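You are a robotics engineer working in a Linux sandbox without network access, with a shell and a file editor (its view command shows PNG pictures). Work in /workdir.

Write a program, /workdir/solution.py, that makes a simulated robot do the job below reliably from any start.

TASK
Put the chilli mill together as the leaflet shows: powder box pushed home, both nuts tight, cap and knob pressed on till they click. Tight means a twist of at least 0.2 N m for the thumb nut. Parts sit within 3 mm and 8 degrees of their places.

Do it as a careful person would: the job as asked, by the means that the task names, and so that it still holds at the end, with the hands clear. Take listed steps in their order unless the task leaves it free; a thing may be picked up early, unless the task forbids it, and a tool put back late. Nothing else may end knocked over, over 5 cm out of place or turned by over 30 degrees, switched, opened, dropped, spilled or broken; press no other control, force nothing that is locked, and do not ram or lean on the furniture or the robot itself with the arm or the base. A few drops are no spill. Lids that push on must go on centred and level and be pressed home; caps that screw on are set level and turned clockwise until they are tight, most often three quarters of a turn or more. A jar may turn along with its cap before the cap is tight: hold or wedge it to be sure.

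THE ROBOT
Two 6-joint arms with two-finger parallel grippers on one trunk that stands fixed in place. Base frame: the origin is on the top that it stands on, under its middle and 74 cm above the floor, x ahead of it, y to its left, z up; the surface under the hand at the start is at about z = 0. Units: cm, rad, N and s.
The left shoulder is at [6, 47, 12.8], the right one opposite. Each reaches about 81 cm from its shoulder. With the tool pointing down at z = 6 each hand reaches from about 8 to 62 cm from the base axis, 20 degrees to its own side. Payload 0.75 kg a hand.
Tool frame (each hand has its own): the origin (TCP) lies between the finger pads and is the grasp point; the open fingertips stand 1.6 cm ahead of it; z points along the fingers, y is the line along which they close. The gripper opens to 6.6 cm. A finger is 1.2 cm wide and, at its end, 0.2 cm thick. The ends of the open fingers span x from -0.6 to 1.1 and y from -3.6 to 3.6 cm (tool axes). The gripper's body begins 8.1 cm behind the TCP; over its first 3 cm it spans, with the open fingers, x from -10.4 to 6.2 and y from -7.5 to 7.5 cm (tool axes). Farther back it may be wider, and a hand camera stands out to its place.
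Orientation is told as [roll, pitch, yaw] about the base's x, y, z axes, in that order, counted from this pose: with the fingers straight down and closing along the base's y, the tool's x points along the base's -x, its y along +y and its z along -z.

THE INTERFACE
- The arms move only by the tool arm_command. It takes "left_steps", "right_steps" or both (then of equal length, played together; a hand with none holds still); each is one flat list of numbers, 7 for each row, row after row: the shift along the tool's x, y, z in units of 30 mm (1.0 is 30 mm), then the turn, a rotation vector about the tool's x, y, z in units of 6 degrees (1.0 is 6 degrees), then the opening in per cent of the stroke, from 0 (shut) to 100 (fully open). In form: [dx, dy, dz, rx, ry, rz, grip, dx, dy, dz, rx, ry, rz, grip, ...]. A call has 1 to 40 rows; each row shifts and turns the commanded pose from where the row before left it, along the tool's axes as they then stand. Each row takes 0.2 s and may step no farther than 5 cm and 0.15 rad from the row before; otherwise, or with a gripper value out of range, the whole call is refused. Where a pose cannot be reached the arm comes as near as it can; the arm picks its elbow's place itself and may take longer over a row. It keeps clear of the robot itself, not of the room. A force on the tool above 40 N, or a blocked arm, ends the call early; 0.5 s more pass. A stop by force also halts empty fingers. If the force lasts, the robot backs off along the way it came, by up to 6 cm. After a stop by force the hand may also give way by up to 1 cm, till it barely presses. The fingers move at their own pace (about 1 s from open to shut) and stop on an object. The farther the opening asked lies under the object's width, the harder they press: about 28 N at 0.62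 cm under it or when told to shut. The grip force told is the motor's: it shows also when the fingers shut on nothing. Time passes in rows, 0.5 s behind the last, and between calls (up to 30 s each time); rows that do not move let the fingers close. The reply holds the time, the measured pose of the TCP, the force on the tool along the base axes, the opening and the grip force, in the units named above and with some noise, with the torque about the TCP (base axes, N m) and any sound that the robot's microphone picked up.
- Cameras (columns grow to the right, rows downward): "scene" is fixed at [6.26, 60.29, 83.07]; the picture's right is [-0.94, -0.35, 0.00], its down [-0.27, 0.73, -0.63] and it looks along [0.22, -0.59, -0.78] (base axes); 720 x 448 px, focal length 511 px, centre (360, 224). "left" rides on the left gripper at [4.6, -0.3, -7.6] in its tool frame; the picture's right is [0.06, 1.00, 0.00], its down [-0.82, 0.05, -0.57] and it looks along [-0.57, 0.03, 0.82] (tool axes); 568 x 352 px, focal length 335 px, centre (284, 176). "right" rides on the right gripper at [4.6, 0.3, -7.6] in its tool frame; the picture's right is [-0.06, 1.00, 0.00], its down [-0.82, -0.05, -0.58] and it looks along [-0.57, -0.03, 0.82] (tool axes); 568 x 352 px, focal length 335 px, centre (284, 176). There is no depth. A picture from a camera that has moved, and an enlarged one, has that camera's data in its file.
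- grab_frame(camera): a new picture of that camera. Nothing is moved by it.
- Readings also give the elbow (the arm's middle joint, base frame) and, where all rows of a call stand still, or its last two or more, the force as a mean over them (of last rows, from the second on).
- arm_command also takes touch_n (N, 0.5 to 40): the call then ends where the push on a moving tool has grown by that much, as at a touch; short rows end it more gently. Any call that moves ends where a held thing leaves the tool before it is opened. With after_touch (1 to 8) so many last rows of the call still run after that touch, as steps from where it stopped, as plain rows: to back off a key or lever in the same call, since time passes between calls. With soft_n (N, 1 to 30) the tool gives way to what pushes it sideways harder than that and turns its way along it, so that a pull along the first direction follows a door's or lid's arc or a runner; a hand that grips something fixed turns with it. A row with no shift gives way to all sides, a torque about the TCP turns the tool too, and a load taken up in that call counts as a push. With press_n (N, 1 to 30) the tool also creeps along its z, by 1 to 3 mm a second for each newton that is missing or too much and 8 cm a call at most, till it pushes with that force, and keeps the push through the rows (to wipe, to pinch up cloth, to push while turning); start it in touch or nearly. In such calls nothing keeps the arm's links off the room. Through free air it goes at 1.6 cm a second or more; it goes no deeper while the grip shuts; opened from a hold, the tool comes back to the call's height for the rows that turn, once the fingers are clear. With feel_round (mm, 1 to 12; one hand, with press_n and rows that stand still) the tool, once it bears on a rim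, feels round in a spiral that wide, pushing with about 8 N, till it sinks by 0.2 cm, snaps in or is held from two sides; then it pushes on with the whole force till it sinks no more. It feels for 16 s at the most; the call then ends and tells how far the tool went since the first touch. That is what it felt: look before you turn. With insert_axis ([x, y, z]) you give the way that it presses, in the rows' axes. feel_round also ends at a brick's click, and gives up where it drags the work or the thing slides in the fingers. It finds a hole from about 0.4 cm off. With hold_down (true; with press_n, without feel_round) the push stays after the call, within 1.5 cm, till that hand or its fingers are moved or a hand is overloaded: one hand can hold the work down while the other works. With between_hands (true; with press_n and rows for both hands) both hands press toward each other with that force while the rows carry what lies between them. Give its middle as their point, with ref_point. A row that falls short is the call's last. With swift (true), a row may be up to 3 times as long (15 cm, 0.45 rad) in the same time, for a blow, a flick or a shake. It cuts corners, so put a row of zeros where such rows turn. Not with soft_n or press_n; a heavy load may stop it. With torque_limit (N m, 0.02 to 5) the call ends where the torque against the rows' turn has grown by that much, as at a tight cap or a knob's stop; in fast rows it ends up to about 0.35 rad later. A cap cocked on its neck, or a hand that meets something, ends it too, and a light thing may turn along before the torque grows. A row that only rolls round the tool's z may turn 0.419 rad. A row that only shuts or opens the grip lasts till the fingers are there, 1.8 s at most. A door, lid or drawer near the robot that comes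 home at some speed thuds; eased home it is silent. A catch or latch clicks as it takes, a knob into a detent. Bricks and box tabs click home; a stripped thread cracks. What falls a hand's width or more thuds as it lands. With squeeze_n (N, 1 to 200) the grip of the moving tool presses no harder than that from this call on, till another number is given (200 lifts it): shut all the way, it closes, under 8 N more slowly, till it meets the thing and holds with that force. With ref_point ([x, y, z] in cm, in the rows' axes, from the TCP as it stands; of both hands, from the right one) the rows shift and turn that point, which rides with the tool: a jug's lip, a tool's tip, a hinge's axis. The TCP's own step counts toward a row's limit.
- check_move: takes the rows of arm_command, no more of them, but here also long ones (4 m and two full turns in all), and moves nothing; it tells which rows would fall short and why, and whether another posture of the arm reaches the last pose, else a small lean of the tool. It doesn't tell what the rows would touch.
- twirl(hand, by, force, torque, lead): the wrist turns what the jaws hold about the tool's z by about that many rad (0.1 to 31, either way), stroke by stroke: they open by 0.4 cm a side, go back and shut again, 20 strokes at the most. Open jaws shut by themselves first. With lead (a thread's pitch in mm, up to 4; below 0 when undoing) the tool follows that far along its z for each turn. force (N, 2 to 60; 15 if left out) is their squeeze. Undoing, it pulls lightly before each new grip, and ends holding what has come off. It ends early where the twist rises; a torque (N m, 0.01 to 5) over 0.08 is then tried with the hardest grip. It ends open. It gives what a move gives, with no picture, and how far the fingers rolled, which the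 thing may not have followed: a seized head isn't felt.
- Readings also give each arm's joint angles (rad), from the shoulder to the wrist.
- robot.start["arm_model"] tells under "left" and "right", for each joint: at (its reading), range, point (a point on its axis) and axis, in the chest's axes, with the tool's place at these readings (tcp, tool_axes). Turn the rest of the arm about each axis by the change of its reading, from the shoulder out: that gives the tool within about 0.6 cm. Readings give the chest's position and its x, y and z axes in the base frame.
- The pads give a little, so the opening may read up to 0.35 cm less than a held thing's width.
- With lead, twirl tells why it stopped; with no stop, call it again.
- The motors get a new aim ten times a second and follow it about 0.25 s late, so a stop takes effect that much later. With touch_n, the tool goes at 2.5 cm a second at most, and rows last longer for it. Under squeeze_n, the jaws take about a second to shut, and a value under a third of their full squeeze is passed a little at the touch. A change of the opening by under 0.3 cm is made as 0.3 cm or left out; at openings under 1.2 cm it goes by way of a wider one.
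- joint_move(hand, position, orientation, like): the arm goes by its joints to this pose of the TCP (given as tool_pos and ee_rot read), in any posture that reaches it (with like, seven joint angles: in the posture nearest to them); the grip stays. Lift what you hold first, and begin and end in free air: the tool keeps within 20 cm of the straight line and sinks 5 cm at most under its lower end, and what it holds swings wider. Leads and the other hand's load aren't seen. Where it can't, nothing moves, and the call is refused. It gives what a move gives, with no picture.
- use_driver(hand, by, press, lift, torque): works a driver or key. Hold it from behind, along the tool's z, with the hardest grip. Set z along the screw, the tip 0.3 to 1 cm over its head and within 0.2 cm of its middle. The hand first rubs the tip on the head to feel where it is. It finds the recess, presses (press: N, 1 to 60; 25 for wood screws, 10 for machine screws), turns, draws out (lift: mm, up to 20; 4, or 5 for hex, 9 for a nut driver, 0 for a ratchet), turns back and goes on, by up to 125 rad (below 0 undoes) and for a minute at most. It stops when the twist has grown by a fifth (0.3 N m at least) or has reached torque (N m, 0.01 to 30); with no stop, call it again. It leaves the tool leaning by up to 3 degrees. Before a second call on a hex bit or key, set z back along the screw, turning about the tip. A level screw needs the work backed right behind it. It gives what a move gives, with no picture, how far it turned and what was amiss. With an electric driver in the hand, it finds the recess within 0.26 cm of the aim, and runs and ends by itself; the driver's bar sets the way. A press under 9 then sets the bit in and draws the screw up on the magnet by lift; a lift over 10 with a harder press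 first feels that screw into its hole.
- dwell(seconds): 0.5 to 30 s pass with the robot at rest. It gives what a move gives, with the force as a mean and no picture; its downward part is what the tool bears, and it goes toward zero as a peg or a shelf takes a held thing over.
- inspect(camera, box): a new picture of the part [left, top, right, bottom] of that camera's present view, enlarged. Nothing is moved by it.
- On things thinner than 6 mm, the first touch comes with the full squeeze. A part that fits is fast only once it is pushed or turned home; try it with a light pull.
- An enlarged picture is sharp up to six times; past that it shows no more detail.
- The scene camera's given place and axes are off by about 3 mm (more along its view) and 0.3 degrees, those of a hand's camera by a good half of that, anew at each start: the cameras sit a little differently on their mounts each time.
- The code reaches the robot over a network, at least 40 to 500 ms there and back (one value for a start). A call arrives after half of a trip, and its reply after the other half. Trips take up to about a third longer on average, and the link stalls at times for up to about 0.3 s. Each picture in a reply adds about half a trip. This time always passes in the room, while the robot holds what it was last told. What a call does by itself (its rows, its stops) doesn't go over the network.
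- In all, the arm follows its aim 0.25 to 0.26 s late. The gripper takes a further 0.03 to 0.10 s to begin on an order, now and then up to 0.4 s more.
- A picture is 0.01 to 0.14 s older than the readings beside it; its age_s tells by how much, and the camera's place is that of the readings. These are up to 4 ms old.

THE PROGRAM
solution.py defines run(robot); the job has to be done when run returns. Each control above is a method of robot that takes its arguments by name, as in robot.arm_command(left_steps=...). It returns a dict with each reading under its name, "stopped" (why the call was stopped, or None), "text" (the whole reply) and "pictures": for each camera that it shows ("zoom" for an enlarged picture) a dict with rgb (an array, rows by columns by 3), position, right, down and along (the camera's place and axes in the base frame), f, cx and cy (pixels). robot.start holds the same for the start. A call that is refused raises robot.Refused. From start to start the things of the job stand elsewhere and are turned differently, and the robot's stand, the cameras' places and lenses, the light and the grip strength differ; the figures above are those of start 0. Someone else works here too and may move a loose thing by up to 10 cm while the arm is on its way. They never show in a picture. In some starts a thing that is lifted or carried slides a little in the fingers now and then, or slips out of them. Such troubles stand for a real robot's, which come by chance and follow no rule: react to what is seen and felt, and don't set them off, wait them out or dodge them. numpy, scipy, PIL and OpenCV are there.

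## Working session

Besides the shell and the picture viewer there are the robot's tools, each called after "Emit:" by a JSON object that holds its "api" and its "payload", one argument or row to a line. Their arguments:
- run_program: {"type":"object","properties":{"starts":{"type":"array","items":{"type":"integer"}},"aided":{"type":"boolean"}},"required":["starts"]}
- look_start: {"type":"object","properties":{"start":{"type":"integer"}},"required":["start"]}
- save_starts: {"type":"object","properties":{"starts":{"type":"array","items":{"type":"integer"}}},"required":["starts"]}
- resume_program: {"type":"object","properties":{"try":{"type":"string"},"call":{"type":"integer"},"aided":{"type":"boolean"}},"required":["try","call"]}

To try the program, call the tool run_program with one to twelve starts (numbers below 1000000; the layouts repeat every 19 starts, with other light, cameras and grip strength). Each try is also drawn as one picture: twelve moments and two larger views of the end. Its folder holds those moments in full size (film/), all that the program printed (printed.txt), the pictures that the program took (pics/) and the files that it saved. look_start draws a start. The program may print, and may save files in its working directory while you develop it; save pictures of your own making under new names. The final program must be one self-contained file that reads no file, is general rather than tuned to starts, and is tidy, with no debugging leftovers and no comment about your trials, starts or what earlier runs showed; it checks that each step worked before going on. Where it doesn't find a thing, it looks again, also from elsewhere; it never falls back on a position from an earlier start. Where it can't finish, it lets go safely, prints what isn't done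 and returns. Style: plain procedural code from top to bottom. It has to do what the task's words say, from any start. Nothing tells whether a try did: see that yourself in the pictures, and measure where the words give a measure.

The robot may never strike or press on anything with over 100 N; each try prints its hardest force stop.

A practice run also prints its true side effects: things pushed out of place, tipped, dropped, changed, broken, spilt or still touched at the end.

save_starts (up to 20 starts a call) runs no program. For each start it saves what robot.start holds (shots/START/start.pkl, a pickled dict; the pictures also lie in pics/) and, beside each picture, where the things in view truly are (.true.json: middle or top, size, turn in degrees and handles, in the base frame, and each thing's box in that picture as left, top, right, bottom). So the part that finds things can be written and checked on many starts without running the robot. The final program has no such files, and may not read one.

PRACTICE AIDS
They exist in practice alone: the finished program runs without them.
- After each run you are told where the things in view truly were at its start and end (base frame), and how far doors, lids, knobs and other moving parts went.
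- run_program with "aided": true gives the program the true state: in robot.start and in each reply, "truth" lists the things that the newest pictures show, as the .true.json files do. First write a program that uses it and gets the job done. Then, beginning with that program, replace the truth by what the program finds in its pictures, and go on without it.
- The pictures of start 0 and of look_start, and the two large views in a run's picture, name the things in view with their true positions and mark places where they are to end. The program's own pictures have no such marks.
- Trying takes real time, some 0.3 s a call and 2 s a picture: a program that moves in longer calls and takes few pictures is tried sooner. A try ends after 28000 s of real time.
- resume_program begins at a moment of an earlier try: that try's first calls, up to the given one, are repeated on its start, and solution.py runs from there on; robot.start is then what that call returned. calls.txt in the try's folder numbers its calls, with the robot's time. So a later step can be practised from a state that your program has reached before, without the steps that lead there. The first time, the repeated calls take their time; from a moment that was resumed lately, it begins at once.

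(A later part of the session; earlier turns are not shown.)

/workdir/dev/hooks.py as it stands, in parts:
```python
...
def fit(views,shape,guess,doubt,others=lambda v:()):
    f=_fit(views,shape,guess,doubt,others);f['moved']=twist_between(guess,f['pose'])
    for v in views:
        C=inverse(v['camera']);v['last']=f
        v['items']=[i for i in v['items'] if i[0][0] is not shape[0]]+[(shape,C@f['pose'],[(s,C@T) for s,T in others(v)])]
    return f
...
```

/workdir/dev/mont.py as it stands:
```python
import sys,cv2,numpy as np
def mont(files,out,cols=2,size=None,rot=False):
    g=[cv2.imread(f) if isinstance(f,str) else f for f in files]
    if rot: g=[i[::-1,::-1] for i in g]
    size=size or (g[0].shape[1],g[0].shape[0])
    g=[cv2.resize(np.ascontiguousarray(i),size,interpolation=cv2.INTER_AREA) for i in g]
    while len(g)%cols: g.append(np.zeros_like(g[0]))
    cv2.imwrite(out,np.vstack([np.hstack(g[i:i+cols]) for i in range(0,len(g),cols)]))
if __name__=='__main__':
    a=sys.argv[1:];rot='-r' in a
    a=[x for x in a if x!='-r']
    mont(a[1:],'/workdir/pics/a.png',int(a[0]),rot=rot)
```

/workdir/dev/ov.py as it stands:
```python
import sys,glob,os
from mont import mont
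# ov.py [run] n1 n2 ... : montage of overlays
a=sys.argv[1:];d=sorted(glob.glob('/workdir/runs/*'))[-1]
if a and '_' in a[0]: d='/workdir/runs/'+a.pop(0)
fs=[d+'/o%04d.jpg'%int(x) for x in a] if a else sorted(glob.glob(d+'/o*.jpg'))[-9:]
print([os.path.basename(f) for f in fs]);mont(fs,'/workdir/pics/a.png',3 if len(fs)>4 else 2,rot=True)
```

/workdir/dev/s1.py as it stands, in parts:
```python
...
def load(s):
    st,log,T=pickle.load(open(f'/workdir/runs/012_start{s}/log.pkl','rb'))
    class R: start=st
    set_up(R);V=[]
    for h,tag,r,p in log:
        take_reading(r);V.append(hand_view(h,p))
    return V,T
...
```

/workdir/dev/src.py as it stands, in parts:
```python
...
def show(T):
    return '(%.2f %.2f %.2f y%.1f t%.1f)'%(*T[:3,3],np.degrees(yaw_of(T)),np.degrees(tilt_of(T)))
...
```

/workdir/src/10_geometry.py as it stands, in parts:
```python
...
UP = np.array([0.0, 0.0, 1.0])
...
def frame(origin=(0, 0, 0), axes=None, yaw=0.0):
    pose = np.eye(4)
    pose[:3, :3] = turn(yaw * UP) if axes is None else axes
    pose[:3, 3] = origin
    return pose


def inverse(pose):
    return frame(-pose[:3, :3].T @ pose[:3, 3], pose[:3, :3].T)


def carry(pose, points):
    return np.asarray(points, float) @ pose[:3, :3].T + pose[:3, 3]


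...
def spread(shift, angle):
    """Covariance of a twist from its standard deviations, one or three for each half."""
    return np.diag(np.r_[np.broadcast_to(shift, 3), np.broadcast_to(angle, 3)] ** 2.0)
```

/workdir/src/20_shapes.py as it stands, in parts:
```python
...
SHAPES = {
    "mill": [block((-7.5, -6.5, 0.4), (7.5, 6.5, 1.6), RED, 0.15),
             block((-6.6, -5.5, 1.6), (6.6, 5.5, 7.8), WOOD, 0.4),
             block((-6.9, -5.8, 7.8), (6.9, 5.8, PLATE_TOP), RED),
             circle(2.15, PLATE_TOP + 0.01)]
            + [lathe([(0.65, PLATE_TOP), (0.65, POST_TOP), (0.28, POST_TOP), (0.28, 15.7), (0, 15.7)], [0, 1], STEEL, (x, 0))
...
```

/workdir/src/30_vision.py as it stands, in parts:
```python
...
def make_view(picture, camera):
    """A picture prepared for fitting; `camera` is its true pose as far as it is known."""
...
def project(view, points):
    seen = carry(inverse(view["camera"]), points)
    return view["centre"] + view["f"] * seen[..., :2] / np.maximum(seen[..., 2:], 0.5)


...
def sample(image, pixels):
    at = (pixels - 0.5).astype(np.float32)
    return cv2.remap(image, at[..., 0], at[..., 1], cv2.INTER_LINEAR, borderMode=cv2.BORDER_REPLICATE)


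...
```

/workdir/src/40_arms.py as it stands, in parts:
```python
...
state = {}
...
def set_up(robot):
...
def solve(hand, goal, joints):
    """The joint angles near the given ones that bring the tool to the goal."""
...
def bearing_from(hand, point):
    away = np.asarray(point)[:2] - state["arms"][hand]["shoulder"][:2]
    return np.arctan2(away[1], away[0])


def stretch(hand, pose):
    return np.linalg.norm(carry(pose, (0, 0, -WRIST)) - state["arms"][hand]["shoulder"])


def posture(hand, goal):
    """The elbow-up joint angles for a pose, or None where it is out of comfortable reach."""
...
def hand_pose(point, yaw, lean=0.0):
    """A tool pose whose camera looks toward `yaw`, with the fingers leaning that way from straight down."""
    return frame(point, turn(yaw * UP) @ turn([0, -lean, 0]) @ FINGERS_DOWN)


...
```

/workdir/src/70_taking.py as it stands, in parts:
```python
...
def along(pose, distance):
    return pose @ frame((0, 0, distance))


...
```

```bash
cd /workdir && echo '--- 0'; cut -c1-260 runs/049_start0/log.txt | awk '/SAVED hopper/{f=1} f{print}' | grep -v seen | head -48
```

```text
--- 0
 258   333 SAVED hopper
 261   342   mill l 0.54 153 s1.2 [-0.15 -0.02 -0.26] (17.99 -3.23 -0.13 y170.3 t0.2) ([18.2, -3.3, 7.9], 170.0)
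 263   344   grip bar (45.28 -20.41 1.07 y91.6 t0.6) ([45.1, -20.8, 1.6], -88.0, 0, [1.2, 1.9], '@263') <45.29 -20.21 2.17 y91.6 t0.6> cost 0.2 crowd 0.0
 275   359    ! arm_command {} ['stopped in row 6 (right hand): the held thing left the tool; cp is now the measured one']
 278   366   grasp bar 2.4 False 4.02
 280   370   grip bar (45.01 -20.52 1.07 y91.3 t0.6) ([44.8, -20.9, 1.6], -88.0, 0, [1.2, 1.9], '@280') <45.02 -20.71 2.17 y-88.7 t0.6> cost 0.9 crowd 0.0
 292   387   grasp bar 2.4 True 2.38
 297   393   gauge bar (-0.05 0.10 20.27 y0.4 t0.5) -> 0.62/133 (-0.11 0.17 20.30 y0.4 t1.0) 0.63/136 (-0.12 0.15 20.31 y0.1 t1.4) REL [-0.23  0.16] y-180 t1 z[20.2, 21.0] l0.50/184 r0.71/55
 300   395   gauge bar (-0.02 -0.02 20.29 y0.4 t0.6) -> 0.65/141 (-0.01 0.02 20.31 y0.4 t0.8) 0.62/134 (-0.00 0.01 20.32 y0.1 t1.1) REL [-0.12  0.08] y-179 t0 z[20.2, 20.9] l0.49/179 r0.71/56
 303   400   enter 5.75 True in 3 calls (0.15 -0.07 19.34 y0.0 t0.9) [0.8, 3.0, 2.6] 2.38
 307   404   enter 4.35 True in 4 calls (0.01 -0.04 17.83 y-0.1 t1.0) [0.2, 1.0, 1.5] 2.38
 312   408   enter 2.75 True in 5 calls (0.08 -0.01 16.14 y0.0 t1.1) [1.1, 0.9, 2.0] 2.38
 314   411   enter 1.85 True in 2 calls (0.04 0.01 15.14 y-0.1 t0.9) [0.4, 2.8, 1.3] 2.38
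 316   414   lowered (0.01 0.07 13.88 y0.0 t0.7) [0.1, 3.1, 9.2] 2.38
 321   418   meas bar (0.00 0.00 13.85 y0.0 t0.0) -> 0.69/167 (0.05 -0.01 13.90 y-0.3 t0.9) REL [-0.02  0.1 ] y-180 t0 z[13.8, 14.5] l0.41/146 r0.45/123
 321   418 == bar REL [-0.02  0.1 ] y-180 t0 z[13.8, 14.5]
 321   418 SAVED bar
 323   422   grip first nut (29.11 -22.62 0.37 y0.0 t0.0) [([28.9, -16.3, 1.1], -88.0, 0), ([29.2, -22.8, 1.1], -88.0, 0)] <29.11 -22.62 2.27 y45.0 t0.0> cost 0.0 crowd 0.0
 339   441   grasp first nut 2.6 True 2.42
 344   447   gauge first nut (-5.74 0.05 17.25 y135.0 t0.5) -> 0.76/39 (-5.81 0.10 17.08 y135.1 t0.3) 0.80/41 (-5.80 0.09 17.07 y135.0 t0.7) REL [-12.79  10.94] y102 t0 z[0.4, 1.8] [-5.8   0.09] y45 t3 z[17.0, 18.6] l0.53/238 r0.79/85
 349   451   gauge first nut (-5.56 -0.11 16.43 y135.0 t0.4) -> 0.81/41 (-5.57 -0.09 16.37 y135.0 t0.5) 0.81/41 (-5.57 -0.10 16.37 y134.9 t0.7) REL [-12.79  10.94] y102 t0 z[0.4, 1.8] [-5.57 -0.07] y45 t4 z[16.3, 17.9] l0.54/243 r0.72/87
 353   456   enter 1.15 True in 4 calls (-5.64 -0.01 15.04 y134.9 t0.6) [1.5, 3.9, 8.7] 2.42
 355   458   lowered (-5.64 -0.02 15.04 y134.9 t0.4) [1.7, 3.2, 12.4] 2.42
 413   556    ! arm_command {'squeeze_n': 14, 'torque_limit': 0.12} ['stopped in row 7 (right hand): the held thing left the tool; cp is now the measured one']
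 414   559    ! arm_command {} ['stopped in row 12 (right hand): the arm was blocked (hand on something outside); cp is now the measured one']
 415   562   screw False 5.40:0.03 z17.5 5.38:0.03/13 z17.3 5.38:0.05/12 z17.2 5.39:0.06/12 z17.3 5.39:0.05/13 z17.2 5.39:0.01/12 z17.2 5.38:0.03/12 z17.2 5.38:-0.06S/13 z17.0 0.04:0.25/27 0.04:0.26 0.04:0.20 0.04:0.16 0.04:0.16 0.04:0.11 0.04:0.03 0.04:0.05 0
 418   567 TROUBLE <run_path>.Trouble: the first nut is not tight
 420   571   grip first nut (31.91 -16.37 0.38 y0.0 t0.0) [([31.9, -16.6, 1.1], -93.0, 0), ([23.3, -1.5, 15.2], -82.0, 0)] <31.91 -16.37 2.28 y45.0 t0.0> cost 0.5 crowd 0.5
 432   585   grasp first nut 2.6 True 2.42
 437   590   gauge first nut (-5.64 0.29 17.14 y135.1 t0.5) -> 0.56/29 (-3.08 1.80 17.30 y63.6 t0.4) 0.68/36 (-2.98 1.73 17.44 y63.5 t3.9) REL [-3.09  1.76] y-28 t0 z[17.4, 18.8] [-5.64 -0.05] y36 t0 z[14.5, 15.9] l0.51/238 r0.60/120
 442   598   gauge first nut (-5.55 -0.15 16.41 y135.3 t0.6) -> 0.54/36 (-5.11 -0.59 16.47 y135.2 t0.7) 0.60/39 (-5.08 -0.63 16.52 y134.8 t1.7) REL [-5.13 -0.58] y44 t4 z[16.2, 17.9] [-5.64 -0.05] y36 t0 z[14.5, 15.9] l0.51/156 r0.64/83
 454   622   enter 1.15 False in 12 calls (-5.52 0.07 15.87 y134.6 t0.4) [0.9, 0.4, 22.6] 2.42
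 459   626   gauge first nut (-5.43 0.13 16.58 y135.1 t1.7) -> 0.60/40 (-5.45 0.09 16.74 y135.2 t1.9) 0.61/42 (-5.43 0.08 16.76 y135.2 t2.4) REL [-5.51  0.13] y45 t2 z[16.5, 18.0] [-5.64 -0.05] y36 t0 z[14.5, 15.9] l0.50/165 r0.74/74
 462   628   gauge first nut (-5.85 0.00 16.18 y135.3 t0.8) -> 0.54/36 (-5.87 0.00 16.18 y135.2 t0.7) 0.59/39 (-5.88 0.01 16.17 y135.2 t0.8) REL [-5.91  0.03] y45 t1 z[16.0, 17.5] [-5.64 -0.05] y36 t0 z[14.5, 15.9] l0.51/163 r0.76/73
 473   651   enter 1.15 False in 11 calls (-5.82 0.04 16.02 y134.8 t0.4) [-0.3, -7.1, 23.0] 2.42
 478   655   gauge first nut (-5.81 0.03 16.05 y134.9 t1.5) -> 0.62/41 (-5.80 0.04 16.04 y134.8 t1.5) 0.64/42 (-5.80 0.05 16.04 y134.9 t1.5) REL [-5.82  0.08] y45 t1 z[15.9, 17.4] [-5.64 -0.05] y36 t0 z[14.5, 15.9] l0.52/166 r0.78/78
 481   657   gauge first nut (-5.59 0.06 16.00 y134.8 t0.7) -> 0.64/42 (-5.57 0.04 16.05 y134.8 t0.7) 0.63/42 (-5.57 0.04 16.05 y134.8 t0.8) REL [-5.59  0.08] y45 t1 z[15.9, 17.3] [-5.64 -0.05] y36 t0 z[14.5, 15.9] l0.51/163 r0.77/79
 492   681   enter 1.15 False in 11 calls (-5.73 0.04 16.01 y134.9 t0.2) [2.8, -6.1, 24.3] 2.42
 494   683 TROUBLE <run_path>.Trouble: the first nut does not go into its place
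 509   704   grip first nut (32.37 -15.79 0.37 y0.0 t0.0) [([32.5, -15.9, 1.1], -90.0, 0), ([23.3, -1.5, 15.2], -82.0, 0)] <32.37 -15.79 2.27 y45.0 t0.0> cost 0.4 crowd 0.4
 524   722   grasp first nut 2.6 True 2.42
 528   726   mill l 0.51 180 s2.1 [-0.29 -0.08 -0.11] (20.39 -6.44 -0.11 y-117.6 t0.7) ([20.7, -6.5, 7.9], -118.0)
 529   726   gauge first nut (-5.10 0.05 17.15 y135.0 t0.4) -> 0.71/49 (-5.00 0.10 17.19 y135.0 t0.4) 0.69/48 (-5.00 0.10 17.20 y135.0 t0.4) REL [-4.97  0.19] y45 t0 z[17.0, 18.5] [-5.64 -0.05] y36 t0 z[14.5, 15.9] l0.51/182 r0.69/81
 533   730   mill l 0.53 169 s2.6 [-0.28 -0.19 -0.19] (20.40 -6.55 -0.19 y-117.5 t0.8) ([20.7, -6.5, 7.9], -118.0)
 534   730   gauge first nut (-5.63 -0.05 16.12 y134.8 t0.3) -> 0.63/43 (-5.67 0.00 16.10 y134.7 t0.4) 0.64/44 (-5.68 0.02 16.10 y134.7 t1.2) REL [-5.68  0.04] y45 t0 z[16.0, 17.4] [-5.64 -0.05] y36 t0 z[14.5, 15.9] l0.51/166 r0.71/76
 545   754   enter 1.15 False in 11 calls (-5.67 0.02 15.68 y134.9 t0.4) [0.4, -2.1, 18.2] 2.42
 549   758   mill l 0.52 168 s2.5 [-0.29 -0.17 -0.17] (20.40 -6.53 -0.17 y-117.5 t0.7) ([20.7, -6.5, 7.9], -118.0)
 550   758   gauge first nut (-5.66 -0.04 16.42 y135.3 t0.9) -> 0.60/42 (-5.72 -0.08 16.80 y135.2 t0.8) 0.61/43 (-5.73 -0.06 16.80 y135.2 t1.3) REL [-5.77 -0.01] y46 t1 z[16.7, 18.1] [-5.64 -0.05] y36 t0 z[14.5, 15.9] l0.51/167 r0.64/72
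```

```bash
cd /workdir && for s in 0 4 13; do grep -h screw runs/049_start$s/log.txt; done; ls runs/049_start0/ | grep -E '^o0(3[5-9]|4[01])' | tr '\n' ' '; cd dev; cat > f3.py <<'E'
from src import *
import os
d='/workdir/runs/049_start0'
for f in sorted(glob.glob(d+'/v0[34]*.pkl')):
    n=int(f[-8:-4])
    if 350<n<422:
        k,p,T,held,fitted,M,w=pickle.load(open(f,'rb'));t=T['chilli mill'];print(n,t['centre'],t['yaw'],t['n'],show(k['tool']))
E
python3 f3.py
```

```text
 415   562   screw False 5.40:0.03 z17.5 5.38:0.03/13 z17.3 5.38:0.05/12 z17.2 5.39:0.06/12 z17.3 5.39:0.05/13 z17.2 5.39:0.01/12 z17.2 5.38:0.03/12 z17.2 5.38:-0.06S/13 z17.0 0.04:0.25/27 0.04:0.26 0.04:0.20 0.04:0.16 0.04:0.16 0.04:0.11 0.04:0.03 0.04:0.05 0.04:0.16 0.04:0.24 2.34:-0.02S z17.2
 426   610   screw True 5.40:0.03 z17.4 5.38:0.01/11 z17.3 5.39:0.02/12 z17.3 5.39:0.00/12 z17.2 5.39:0.05/12 z17.1 5.38:0.06/12 z17.1 5.39:0.00/11 z17.1 5.39:-0.12S/11 z16.9 0.04:0.10/32 0.04:0.02 0.04:0.12 0.04:0.22 0.04:0.27 0.04:0.34 0.04:0.33 0.04:0.38
 517   754   screw True 5.40:0.05 z17.5 5.38:0.01/11 z17.4 5.38:0.03/12 z17.3 5.38:0.03/12 z17.3 5.38:0.06/12 z17.2 5.39:0.08/12 z17.2 5.39:0.04/13 z17.1 5.38:-0.15S/10 z17.1 0.04:0.27/33 0.04:0.34 0.04:0.34 0.04:0.34 0.04:0.42
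 370   471   screw True 5.40:0.01 z17.6 5.38:0.03/12 z17.6 5.38:0.07/12 z17.1 5.38:0.02/12 z17.3 5.39:0.03/12 z17.3 5.38:0.04/12 z17.0 5.39:0.01/12 z17.0 5.38:0.03S/5 z17.4 5.32:-0.09S/7 z17.0 0.04:0.23/33 0.04:0.28 0.04:0.26 0.04:0.37
 476   608   screw True 5.39:0.05 z17.4 5.37:0.05/12 z17.4 5.38:0.08/12 z17.3 5.37:0.03/12 z17.4 5.38:0.09/12 z17.1 5.39:0.06/12 z17.2 5.37:-0.04/11 z17.0 5.39:-0.16S/12 z16.9 0.04:0.31/33 0.04:0.37
o0358.jpg o0362.jpg o0367.jpg o0371.jpg o0375.jpg o0379.jpg o0383.jpg o0387.jpg o0394.jpg o0399.jpg o0415.jpg 358 [18.2, -3.3, 7.9] 170.0 358 (23.52 -4.03 17.06 y-107.6 t0.7)
362 [18.2, -3.3, 7.9] 170.0 362 (23.73 -4.15 17.54 y-83.7 t0.8)
367 [18.2, -3.3, 7.9] 170.0 367 (23.44 -3.88 17.45 y-99.6 t0.6)
371 [18.2, -3.3, 7.9] 170.0 371 (23.56 -4.08 17.30 y-103.3 t1.0)
375 [18.2, -3.3, 7.9] 170.0 375 (23.51 -3.92 17.32 y-79.6 t0.8)
379 [18.2, -3.3, 7.9] 170.0 379 (23.62 -4.11 17.23 y-94.4 t1.3)
383 [18.2, -3.3, 7.9] 170.0 383 (23.42 -4.02 17.17 y-94.0 t1.3)
387 [18.2, -3.3, 7.9] 170.0 387 (23.64 -4.09 17.20 y-81.9 t1.2)
394 [18.2, -3.3, 7.9] 170.0 394 (23.55 -4.22 17.42 y17.3 t0.3)
399 [18.2, -3.3, 7.9] 170.0 399 (23.57 -4.12 17.03 y40.4 t0.7)
415 [20.7, -6.5, 7.9] -118.0 415 (21.94 -3.32 17.31 y169.4 t3.2)
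420 [20.7, -6.5, 7.9] -118.0 420 (25.23 -25.67 30.13 y157.3 t0.5)
```

```bash
cd /workdir/dev && cat > f4.py <<'E'
from src import *
d='/workdir/runs/049_start0'
ims=[]
for n,m in ((348,349),(458,459)):
    k,p,T,held,fitted,M,w=pickle.load(open('%s/v%04d.pkl'%(d,n),'rb'));v=make_view(p,k['camera']);v.update(k)
    k2,_,_,_,_,_,w=pickle.load(open('%s/v%04d.pkl'%(d,m),'rb'));H=k2['tool'];print(w,show(H),show(M))
    f=fit([v],SHAPES['mill'],M,spread(.4,.02));v['camera']=M@inverse(f['pose'])@v['camera']
    y,z=np.meshgrid(np.arange(-8,8,.02),np.arange(-8,4,.02))
    px=project(v,carry(H,np.dstack([0*y,y,z])))
    im=sample(np.ascontiguousarray(p['rgb'][...,::-1]),px);im=np.clip((im/255.)**.5*300,0,255).astype(np.uint8)
    im[::50,::5]=(0,255,0);im[::5,::50]=(0,255,0);im[400,::2]=(0,0,255);im[::2,400]=(0,0,255)
    ims.append(im)
cv2.imwrite('../pics/a.png',np.hstack(ims))
E
python3 f4.py
```

```text
2.42 (23.54 -3.96 18.46 y-172.4 t0.3) (18.09 -3.25 0.00 y170.5 t0.0)
2.42 (23.29 -1.51 18.17 y-104.9 t3.0) (20.41 -6.82 0.00 y-118.0 t0.0)
```

View /workdir/pics/a.png

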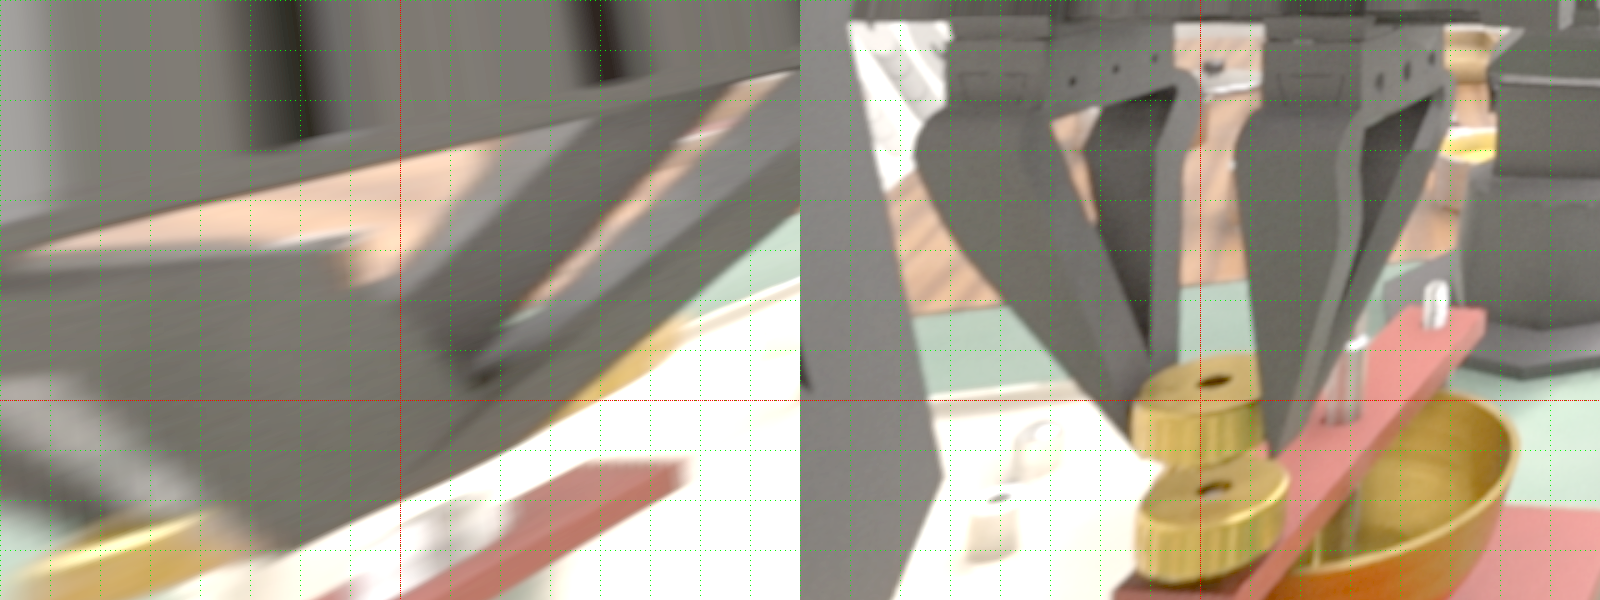

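```bash
cd /workdir/dev && cat > f3.py <<'E'
from src import *
for s in (4,13):
  d='/workdir/runs/049_start%d'%s;last=None
  for f in sorted(glob.glob(d+'/v0*.pkl')):
    n=int(f[-8:-4])
    k,p,T,held,fitted,M,w=pickle.load(open(f,'rb'));t=T['chilli mill']
    c=(t['centre'],t['yaw'])
    if c!=last and n>60: print(s,n,c,len(fitted))
    last=c
E
python3 f3.py; python3 ov.py 049_start14 164 165 174 175; cp ../pics/a.png ../pics/b.png; python3 ov.py 049_start13 721 722 757 758; cd ..; grep -E '==|TROUBLE|!' runs/049_start4/log.txt | cut -c1-200;  grep -E 'meas|lowered' runs/049_start{4,13}/log.txt | cut -c16-200
```

```text
4 79 ([19.4, -0.8, 7.9], 164.0) 0
4 83 ([18.8, -2.4, 7.9], 164.0) 0
4 86 ([18.8, -2.5, 7.9], 164.0) 0
4 97 ([18.8, -2.6, 7.9], 163.0) 0
4 113 ([18.7, -2.6, 7.9], 163.0) 0
4 114 ([18.7, -2.6, 7.9], 162.0) 0
4 166 ([18.6, -2.9, 7.9], 162.0) 1
4 379 ([18.7, -2.9, 7.9], 162.0) 5
4 509 ([18.6, -2.9, 7.9], 162.0) 6
13 98 ([17.8, 2.2, 7.9], -179.0) 1
13 353 ([17.9, 2.4, 8.1], -176.0) 5
13 361 ([18.7, 1.5, 8.1], 178.0) 5
13 374 ([18.7, 1.7, 7.9], 178.0) 5
13 472 ([18.6, 1.8, 7.9], 177.0) 6
['o0164.jpg', 'o0165.jpg', 'o0174.jpg', 'o0175.jpg']
['o0721.jpg', 'o0722.jpg', 'o0757.jpg', 'o0758.jpg']
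 114   152 TROUBLE <run_path>.Trouble: the box does not go into the mill
 167   229 == box REL [-0.05 -2.12] y0 t0 z[1.5, 5.5]
 214   289 == spindle REL [-0.1  -0.03] y89 t0 z[6.1, 19.5]
 255   350 == ring REL [-0.06 -0.13] y-68 t0 z[7.7, 9.8]
 294   404 == hopper REL [ 0.03 -0.1 ] y-36 t0 z[8.5, 13.3]
 342   469 == bar REL [-0.06 -0.13] y-180 t0 z[13.8, 14.5]
 431   615 == first nut REL [-15.4   12.13] y106 t0 z[0.4, 1.8] [-5.57 -0.02] y59 t0 z[14.5, 15.9]
 522   758 == second nut REL [5.57 0.02] y-159 t0 z[14.5, 15.9] [-5.66 -0.05] y60 t0 z[14.5, 15.9]
 567   815 == spacer REL [ 0. -0.] y-134 t0 z[14.5, 16.5]
 650   925 == crank REL [-0.07  3.45] y91 t3 z[16.2, 19.3]
 699   988    ! arm_command {} ['heard: snap']
 704   994 == cap REL [-0.1  -0.03] y-112 t0 z[18.2, 20.2]
 754  1061    ! arm_command {} ['heard: snap, pop']
 759  1068 == knob REL [0.02 7.05] y-108 t3 z[16.8, 20.5]
/log.txt: 167   229   meas box (-0.00 -1.90 1.60 y0.0 t0.0) -> 0.52/61 (-0.05 -2.07 1.77 y0.4 t0.4) REL [-0.05 -2.12] y0 t0 z[1.5, 5.5] r0.76/194 l0.55/116
/log.txt: 209   284   lowered (-0.02 0.02 6.21 y-89.9 t1.5) [0.1, 0.2, 3.6] 0.79
/log.txt: 214   289   meas spindle (0.00 0.00 6.20 y-90.0 t0.0) -> 0.68/110 (-0.02 0.05 6.30 y-89.9 t0.2) REL [-0.1  -0.03] y89 t0 z[6.1, 19.5] r0.76/220 l0.71/74
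/log.txt: 250   345   lowered (-0.04 -0.02 7.96 y22.4 t0.5) [0.8, -2.8, 4.9] 4.03
/log.txt: 255   350   meas ring (0.00 0.00 7.80 y22.5 t0.0) -> 0.61/67 (0.02 -0.01 7.79 y22.5 t0.9) REL [-0.06 -0.13] y-68 t0 z[7.7, 9.8] r0.72/285 l0.63/160
/log.txt: 289   399   lowered (0.05 -0.06 8.64 y45.1 t0.3) [-0.4, 0.0, 1.3] 0.26
/log.txt: 294   404   meas hopper (0.00 0.00 8.60 y45.0 t0.0) -> 0.58/116 (0.05 0.01 8.66 y45.0 t0.3) REL [ 0.03 -0.1 ] y-36 t0 z[8.5, 13.3] r0.57/252 l0.55/138
/log.txt: 337   464   lowered (0.03 -0.03 13.98 y-0.1 t0.7) [-0.4, -0.8, 3.5] 2.36
/log.txt: 342   469   meas bar (0.00 0.00 13.85 y0.0 t0.0) -> 0.74/181 (0.04 -0.07 13.97 y-0.0 t0.8) REL [-0.06 -0.13] y-180 t0 z[13.8, 14.5] l0.49/173 r0.48/132
/log.txt: 376   514   lowered (-5.68 -0.03 15.07 y157.8 t0.2) [2.0, 3.2, 15.6] 2.45
/log.txt: 431   615   meas first nut (-5.60 0.00 14.55 y157.5 t0.0) -> 0.70/63 (-5.60 -0.01 14.67 y157.5 t0.4) REL [-15.4   12.13] y106 t0 z[0.4, 1.8] [-5.57 -0.02] y59 t0 z[14.5, 15.9]
/log.txt: 464   656   lowered (5.69 0.03 15.20 y-44.8 t0.2) [0.9, 0.9, 11.4] 2.41
/log.txt: 522   758   meas second nut (5.60 0.00 14.55 y-45.0 t0.0) -> 0.67/61 (5.58 -0.01 14.71 y-45.0 t0.7) REL [5.57 0.02] y-159 t0 z[14.5, 15.9] [-5.66 -0.05] y60 t0 z[14.5, 15.9] l
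/log.txt: 562   810   lowered (0.08 0.05 14.60 y-44.8 t1.2) [-2.1, -1.5, 1.9] 1.78
/log.txt: 567   815   meas spacer (0.00 0.00 14.55 y-45.0 t0.0) -> 0.76/59 (-0.02 0.05 14.69 y-45.0 t0.6) REL [ 0. -0.] y-134 t0 z[14.5, 16.5] l0.60/290 r0.65/206
/log.txt: 631   903   lowered (-0.02 -0.07 16.67 y179.9 t1.4) [0.5, 5.5, 7.8] 1.96
/log.txt: 636   908   meas crank (0.00 0.00 16.60 y-180.0 t0.0) -> 0.62/121 (-0.07 0.03 16.65 y-179.2 t3.0) REL [-3.54 -0.1 ] y-179 t3 z[16.1, 19.3] l0.55/273 r0.54/174
/log.txt: 638   908   meas crank (-0.07 0.03 16.65 y-179.2 t3.0) -> 0.65/130 (-0.07 0.02 16.67 y-179.8 t3.6) REL [-3.54 -0.1 ] y-179 t3 z[16.1, 19.3] l0.60/349 r0.68/214
/log.txt: 650   925   meas crank (0.02 0.07 16.67 y90.0 t3.6) -> 0.50/87 (0.01 -0.00 16.73 y90.3 t2.1) REL [-0.07  3.45] y91 t3 z[16.2, 19.3] l0.62/343 r0.66/242
/log.txt: 678   964   lowered (-0.06 -0.01 18.54 y-22.8 t0.9) [0.9, 4.7, 7.0] 1.64
/log.txt: 704   994   meas cap (0.00 0.00 18.15 y-22.5 t0.0) -> 0.71/43 (-0.02 0.06 18.39 y-22.5 t0.9) REL [-0.1  -0.03] y-112 t0 z[18.2, 20.2] l0.58/313 r0.58/248
/log.txt: 737  1042   lowered (0.06 7.09 17.75 y-22.5 t1.2) [0.6, 0.6, 7.2] 2.52
/log.txt: 759  1068   meas knob (0.00 7.09 17.19 y-22.5 t0.0) -> 0.58/35 (0.10 7.10 17.16 y-22.5 t0.3) REL [0.02 7.05] y-108 t3 z[16.8, 20.5] l0.63/340 r0.52/157
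/log.txt: 761  1068   meas crank (0.01 -0.00 16.73 y90.3 t2.1) -> 0.62/75 (0.02 0.03 16.72 y89.2 t2.4) REL [0.06 3.38] y89 t3 z[16.1, 19.3] l0.63/346 r0.60/181
3/log.txt:  99   131   meas box (-0.00 -1.90 1.60 y0.0 t0.0) -> 0.61/73 (0.11 -2.10 1.81 y-0.5 t0.4) REL [-0.04 -2.1 ] y0 t0 z[1.5, 5.5] r0.74/208 l0.61/129
3/log.txt: 137   173   lowered (-0.00 0.09 6.17 y-90.0 t0.2) [1.2, 0.5, 9.0] 0.79
3/log.txt: 142   177   meas spindle (0.00 0.00 6.20 y-90.0 t0.0) -> 0.74/123 (-0.00 0.00 6.24 y-90.3 t0.2) REL [-0.  0.] y90 t0 z[6.1, 19.5] r0.77/227 l0.78/85
3/log.txt: 174   217   lowered (0.04 0.06 7.96 y22.2 t0.2) [-0.3, 2.5, 5.8] 4.0
3/log.txt: 179   222   meas ring (0.00 0.00 7.80 y22.5 t0.0) -> 0.58/65 (0.06 0.00 7.78 y22.5 t0.4) REL [-0.  0.] y-71 t0 z[7.7, 9.8] r0.74/297 l0.67/177
3/log.txt: 212   263   lowered (0.03 0.09 8.71 y44.7 t0.7) [1.5, -2.4, 12.3] 0.32
3/log.txt: 217   268   meas hopper (0.00 0.00 8.60 y45.0 t0.0) -> 0.83/173 (0.02 -0.07 8.59 y45.0 t0.3) REL [-0.  0.] y-47 t0 z[8.5, 13.3] r0.56/247 l0.62/163
3/log.txt: 262   324   lowered (0.13 -0.01 14.05 y-180.0 t1.1) [3.1, 16.2, 4.2] 2.37
3/log.txt: 267   328   meas bar (0.00 0.00 13.85 y180.0 t0.0) -> 0.82/185 (0.03 0.11 13.86 y-179.7 t0.3) REL [0.  0.1] y0 t0 z[13.8, 14.5] l0.59/221 r0.44/106
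3/log.txt: 300   365   lowered (-5.63 0.00 15.08 y112.6 t0.6) [1.7, 4.1, 15.7] 2.48
3/log.txt: 351   447    ! arm_command {'squeeze_n': 14, 'torque_limit': 0.12} ['stopped in row 10 (right hand): the held thing left the tool; cp is now the measured one']
3/log.txt: 355   454    ! arm_command {} ['stopped in row 1 (right hand): the arm was blocked (hand on something outside); cp is now the measured one']
3/log.txt: 375   475   meas first nut (-5.60 0.00 14.55 y112.5 t0.0) -> 0.74/66 (-5.57 0.04 14.59 y112.5 t0.4) REL [-5.13 12.23] y95 t0 z[0.4, 1.8] [-5.6  0. ] y17 t0 z[14.5, 15.9] l0.6
3/log.txt: 407   508   lowered (5.62 0.05 15.21 y-135.0 t0.3) [-1.1, -5.2, 5.3] 2.42
3/log.txt: 481   612   meas second nut (5.60 0.00 14.55 y-135.0 t0.0) -> 0.78/72 (5.62 -0.01 14.63 y-135.0 t0.3) REL [ 5.61 -0.01] y68 t0 z[14.5, 15.9] [-5.61  0.01] y18 t0 z[14.5, 15.9
3/log.txt: 518   655   lowered (0.06 0.10 14.57 y135.0 t0.4) [2.3, 9.8, 0.0] 1.78
3/log.txt: 523   659   meas spacer (0.00 0.00 14.55 y135.0 t0.0) -> 0.74/55 (0.03 0.06 14.64 y135.0 t0.6) REL [ 0. -0.] y52 t0 z[14.5, 16.5] l0.67/329 r0.66/180
3/log.txt: 623   768   lowered (0.01 -0.03 16.65 y-179.9 t2.1) [-0.4, 2.1, 3.5] 1.96
3/log.txt: 628   772   meas crank (0.00 0.00 16.60 y180.0 t0.0) -> 0.74/203 (0.02 -0.02 16.63 y-179.7 t3.2) REL [-3.5  -0.08] y-180 t3 z[16.1, 19.3] l0.63/309 r0.43/134
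3/log.txt: 630   772   meas crank (0.02 -0.02 16.63 y-179.7 t3.2) -> 0.71/194 (0.02 -0.02 16.63 y-179.8 t3.3) REL [-3.5  -0.08] y-180 t3 z[16.1, 19.3] l0.70/398 r0.69/239
3/log.txt: 641   790   meas crank (-0.02 -0.02 16.63 y90.0 t3.3) -> 0.64/102 (0.01 0.02 16.68 y90.4 t3.2) REL [-0.08  3.5 ] y90 t3 z[16.1, 19.3] l0.66/355 r0.64/225
3/log.txt: 669   822   lowered (-0.01 -0.00 18.55 y135.1 t1.9) [-2.3, -12.2, -6.1] 1.69
3/log.txt: 693   846   meas cap (0.00 0.00 18.15 y135.0 t0.0) -> 0.73/41 (-0.01 0.09 18.32 y135.0 t0.8) REL [ 0. -0.] y50 t0 z[18.2, 20.2] l0.70/338 r0.65/261
3/log.txt: 729   884   lowered (0.19 7.22 17.53 y157.5 t1.1) [0.7, 8.0, 10.0] 2.5
3/log.txt: 758   912   meas knob (-0.03 7.16 16.98 y157.5 t0.0) -> 0.71/44 (0.24 7.22 17.09 y157.5 t0.4) REL [0.23 7.12] y74 t3 z[16.8, 20.5] l0.72/368 r0.47/142
```

View /workdir/pics/b.png

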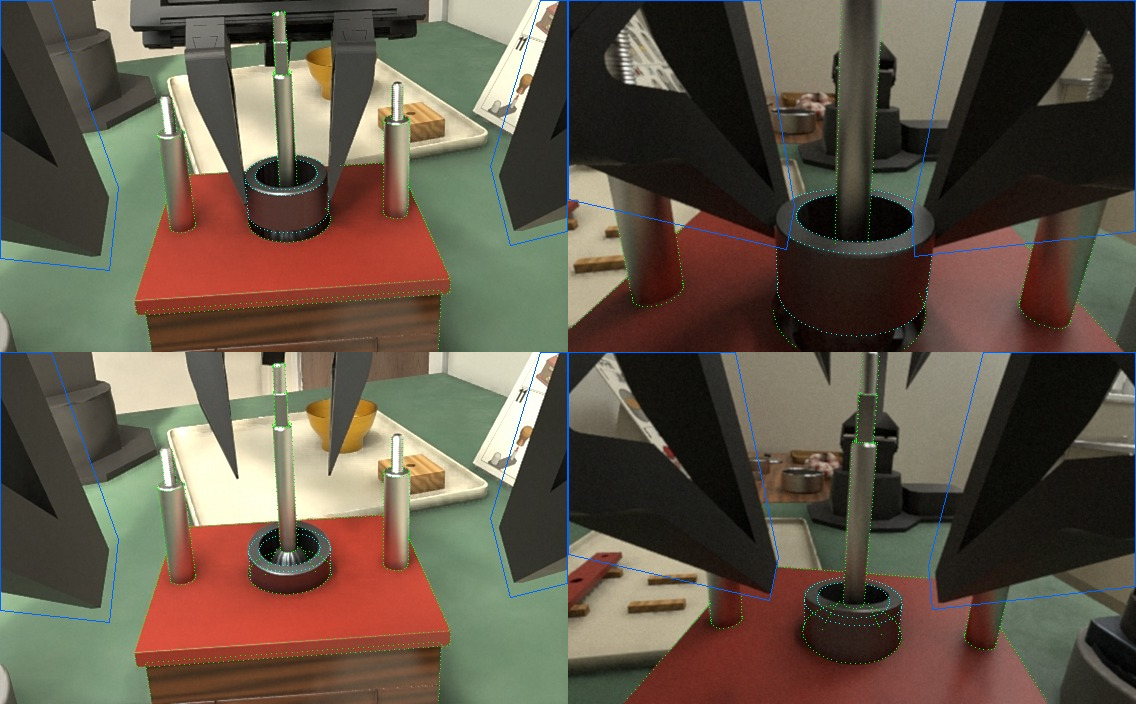

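View /workdir/pics/a.png

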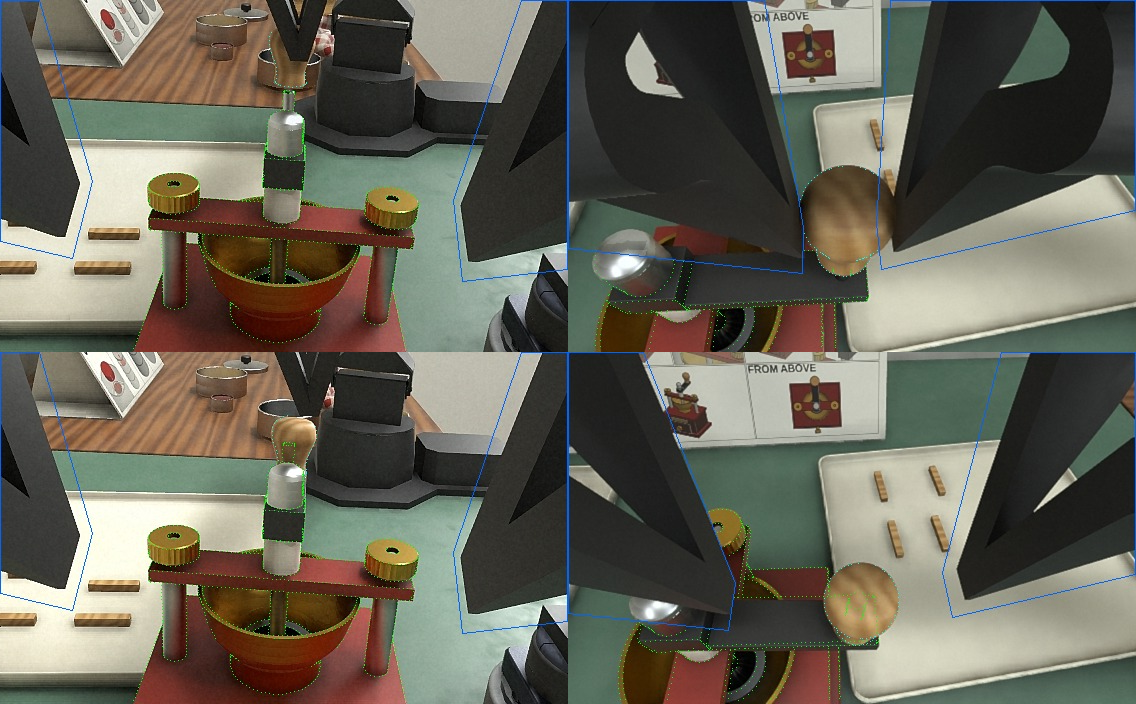

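```bash
cd /workdir && grep -H -E "heard" runs/04[5-9]*/log.txt | cut -c1-120; ls runs/049_start13 | grep -v -E '^[ov]0'; sed -n 730,758p runs/049_start13/calls.txt | cut -c1-200; cd dev;  cat > f3.py <<'E'
from src import *
for s in ('049_start4','049_start13','048_start29'):
  d='/workdir/runs/'+s;last=None
  for f in sorted(glob.glob(d+'/v0*.pkl')):
    n=int(f[-8:-4])
    if n<600 and s[2]=='9' : continue
    k,p,T,held,fitted,M,w=pickle.load(open(f,'rb'));t=T.get('domed cap')
    if not t: continue
    c=(t['centre'],t['yaw'],t['tilt'],t['foot_top_z'],T['black crank']['foot_top_z'],T['black crank']['tilt'],T['burr spindle']['foot_top_z'])
    if c!=last and t['centre'][2]>18: print(s,n,c,len(fitted))
    last=c
print(t)
E
python3 f3.py
```

```text
runs/047_start29/log.txt: 728   892    ! arm_command {} ['heard: snap']
runs/048_start29/log.txt: 651   820    ! arm_command {} ['heard: snap']
runs/048_start29/log.txt: 702   874    ! arm_command {} ['heard: snap']
runs/049_start13/log.txt: 688   840    ! arm_command {} ['heard: snap']
runs/049_start13/log.txt: 749   903    ! arm_command {} ['heard: pop']
runs/049_start13/log.txt: 753   906    ! arm_command {} ['heard: snap']
runs/049_start4/log.txt: 699   988    ! arm_command {} ['heard: snap']
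runs/049_start4/log.txt: 754  1061    ! arm_command {} ['heard: snap, pop']
calls.txt
film
film.png
log.txt
pics
printed.txt
solution.py
state_bar.pkl
state_box.pkl
state_cap.pkl
state_crank.pkl
state_first_nut.pkl
state_hopper.pkl
state_ring.pkl
state_second_nut.pkl
state_spacer.pkl
state_spindle.pkl
730 885.4 s arm_command
731 886.9 s arm_command
732 887.9 s arm_command
733 889.5 s arm_command
734 890.6 s arm_command
735 891.4 s arm_command
736 892.2 s arm_command
737 893.0 s arm_command
738 893.8 s arm_command
739 894.6 s arm_command
740 895.3 s arm_command
741 896.1 s arm_command
742 897.0 s arm_command
743 898.0 s arm_command
744 898.9 s arm_command
745 899.9 s arm_command
746 900.8 s arm_command
747 901.8 s arm_command
748 902.7 s arm_command
749 903.7 s arm_command
750 904.6 s arm_command
751 905.5 s arm_command
752 906.5 s arm_command
753 907.5 s arm_command
754 909.0 s arm_command
755 910.8 s arm_command
756 912.3 s arm_command
757 912.4 s inspect
758 912.7 s grab_frame
049_start4 667 ([19.0, -2.9, 21.2], 50.0, 1, [20.2, 22.3], [16.2, 19.3], 3, [6.1, 19.5]) 9
049_start4 668 ([19.0, -2.9, 21.3], 50.0, 1, [20.2, 22.3], [16.2, 19.3], 3, [6.1, 19.5]) 9
049_start4 669 ([19.1, -2.9, 21.3], 50.0, 1, [20.3, 22.3], [16.2, 19.3], 3, [6.1, 19.5]) 9
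049_start4 671 ([18.8, -2.8, 21.2], 50.0, 1, [20.2, 22.2], [16.2, 19.3], 3, [6.1, 19.5]) 9
049_start4 703 ([18.7, -2.9, 19.2], 50.0, 0, [18.2, 20.2], [16.2, 19.3], 3, [6.1, 19.5]) 9
049_start4 758 ([18.7, -2.8, 19.1], 49.0, 3, [18.1, 20.2], [16.1, 19.3], 3, [6.1, 19.5]) 10
049_start13 658 ([18.6, 1.6, 21.6], -134.0, 0, [20.6, 22.6], [16.1, 19.3], 3, [6.1, 19.5]) 9
049_start13 662 ([18.6, 1.8, 21.3], -134.0, 0, [20.3, 22.3], [16.1, 19.3], 3, [6.1, 19.5]) 9
049_start13 663 ([18.6, 1.8, 21.3], -134.0, 0, [20.2, 22.3], [16.1, 19.3], 3, [6.1, 19.5]) 9
049_start13 692 ([18.6, 1.8, 19.2], -133.0, 0, [18.2, 20.2], [16.1, 19.3], 3, [6.1, 19.5]) 9
049_start13 757 ([18.6, 1.7, 19.1], -134.0, 3, [18.1, 20.2], [16.1, 19.3], 3, [6.1, 19.5]) 10
048_start29 622 ([17.8, 1.4, 21.6], -138.0, 0, [20.6, 22.6], [16.1, 19.3], 3, [6.1, 19.5]) 9
048_start29 626 ([17.9, 1.6, 21.3], -139.0, 1, [20.3, 22.3], [16.1, 19.3], 3, [6.1, 19.5]) 9
048_start29 655 ([17.8, 1.3, 19.2], -133.0, 0, [18.2, 20.2], [16.1, 19.3], 3, [6.1, 19.5]) 9
048_start29 706 ([17.8, 1.3, 19.2], -133.0, 1, [18.2, 20.2], [16.1, 19.3], 3, [6.1, 19.5]) 10
{'name': 'domed cap', 'centre': [17.8, 1.3, 19.2], 'size': [1.8, 1.8, 2.0], 'yaw': -133.0, 'tilt': 1, 'foot_top_z': [18.2, 20.2], 'n': 709}
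```

```bash
cd /workdir/dev && cat > f5.py <<'E'
from src import *
class R: pass
r=R();r.start=pickle.load(open('/workdir/shots/0/start.pkl','rb'));set_up(r)
A=state['arms']['right'];print(A['range'],A['points'],A['axes'],A['zero'],sep='\n')
for M in (frame((19,0,0),yaw=np.pi),frame((18,-3,0),yaw=2.8),frame((20,4,0),yaw=3.25)):
    mid=carry(M,(0,7,18.7));b=bearing_from('right',mid)
    top=hand_pose(mid+8*UP,b);q0=posture('right',top)
    for s in (1,-1):
        P=hand_pose(mid,b,np.pi/2)@frame(yaw=s*np.pi/2)
        seed=np.array([q0[0],0,2.2,0,-1,s*1.57])
        q=solve('right',P,seed);q2=solve('right',along(P,-7),q)
        print(q0,q,q2,stretch('right',P),stretch('right',along(P,-7)),P[:3,0])
E
python3 f5.py
```

```text
[[-3.05  3.05]
 [-1.82  1.22]
 [ 0.03  3.11]
 [-3.05  3.05]
 [-1.83  2.2 ]
 [-3.05  3.05]]
[[  6.   -47.01   7.99]
 [  6.   -47.01  12.79]
 [ 12.11 -39.74  41.87]
 [ 24.7  -24.77  46.07]
 [ 30.99 -17.28  48.17]
 [ 30.91 -17.38  37.69]]
[[ 0.    0.    1.  ]
 [-0.77  0.64  0.  ]
 [-0.77  0.64  0.  ]
 [ 0.63  0.75  0.21]
 [-0.77  0.64  0.  ]
 [-0.01 -0.01 -1.  ]]
[0.87 0.12 1.24 0.   1.79 0.87]
[ 1.26  0.23  1.14  0.    1.77 -0.  ] [ 1.26 -0.05  2.56 -0.   -0.95  1.57] [ 1.26 -0.26  2.8  -0.   -0.96  1.57] 22.846630260186586 16.18649511882233 [-0.95  0.31 -0.  ]
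[ 1.26  0.23  1.14  0.    1.77 -0.  ] [ 1.26 -0.05  2.56  0.   -0.95 -1.57] [ 1.26 -0.26  2.8   0.   -0.96 -1.57] 22.846630260186586 16.18649511882233 [ 0.95 -0.31 -0.  ]
[ 1.32  0.1   1.31  0.    1.73 -0.  ] [ 1.32 -0.15  2.68 -0.   -0.96  1.57] [ 1.32 -0.4   2.9  -0.   -0.93  1.57] 19.554623608110504 13.054547092339165 [-0.97  0.25 -0.  ]
[ 1.32  0.1   1.31  0.    1.73 -0.  ] [ 1.32 -0.15  2.68  0.   -0.96 -1.57] [ 1.32 -0.4   2.9   0.   -0.93 -1.57] 19.554623608110504 13.054547092339165 [ 0.97 -0.25 -0.  ]
[ 1.25  0.43  0.84  0.    1.88 -0.  ] [ 1.25  0.07  2.41 -0.   -0.91  1.57] [ 1.25 -0.12  2.65 -0.   -0.96  1.57] 27.109326852639253 20.3350368925716 [-0.95  0.32 -0.  ]
[ 1.25  0.43  0.84  0.    1.88 -0.  ] [ 1.25  0.07  2.41  0.   -0.91 -1.57] [ 1.25 -0.12  2.65  0.   -0.96 -1.57] 27.109326852639253 20.3350368925716 [ 0.95 -0.32 -0.  ]
```

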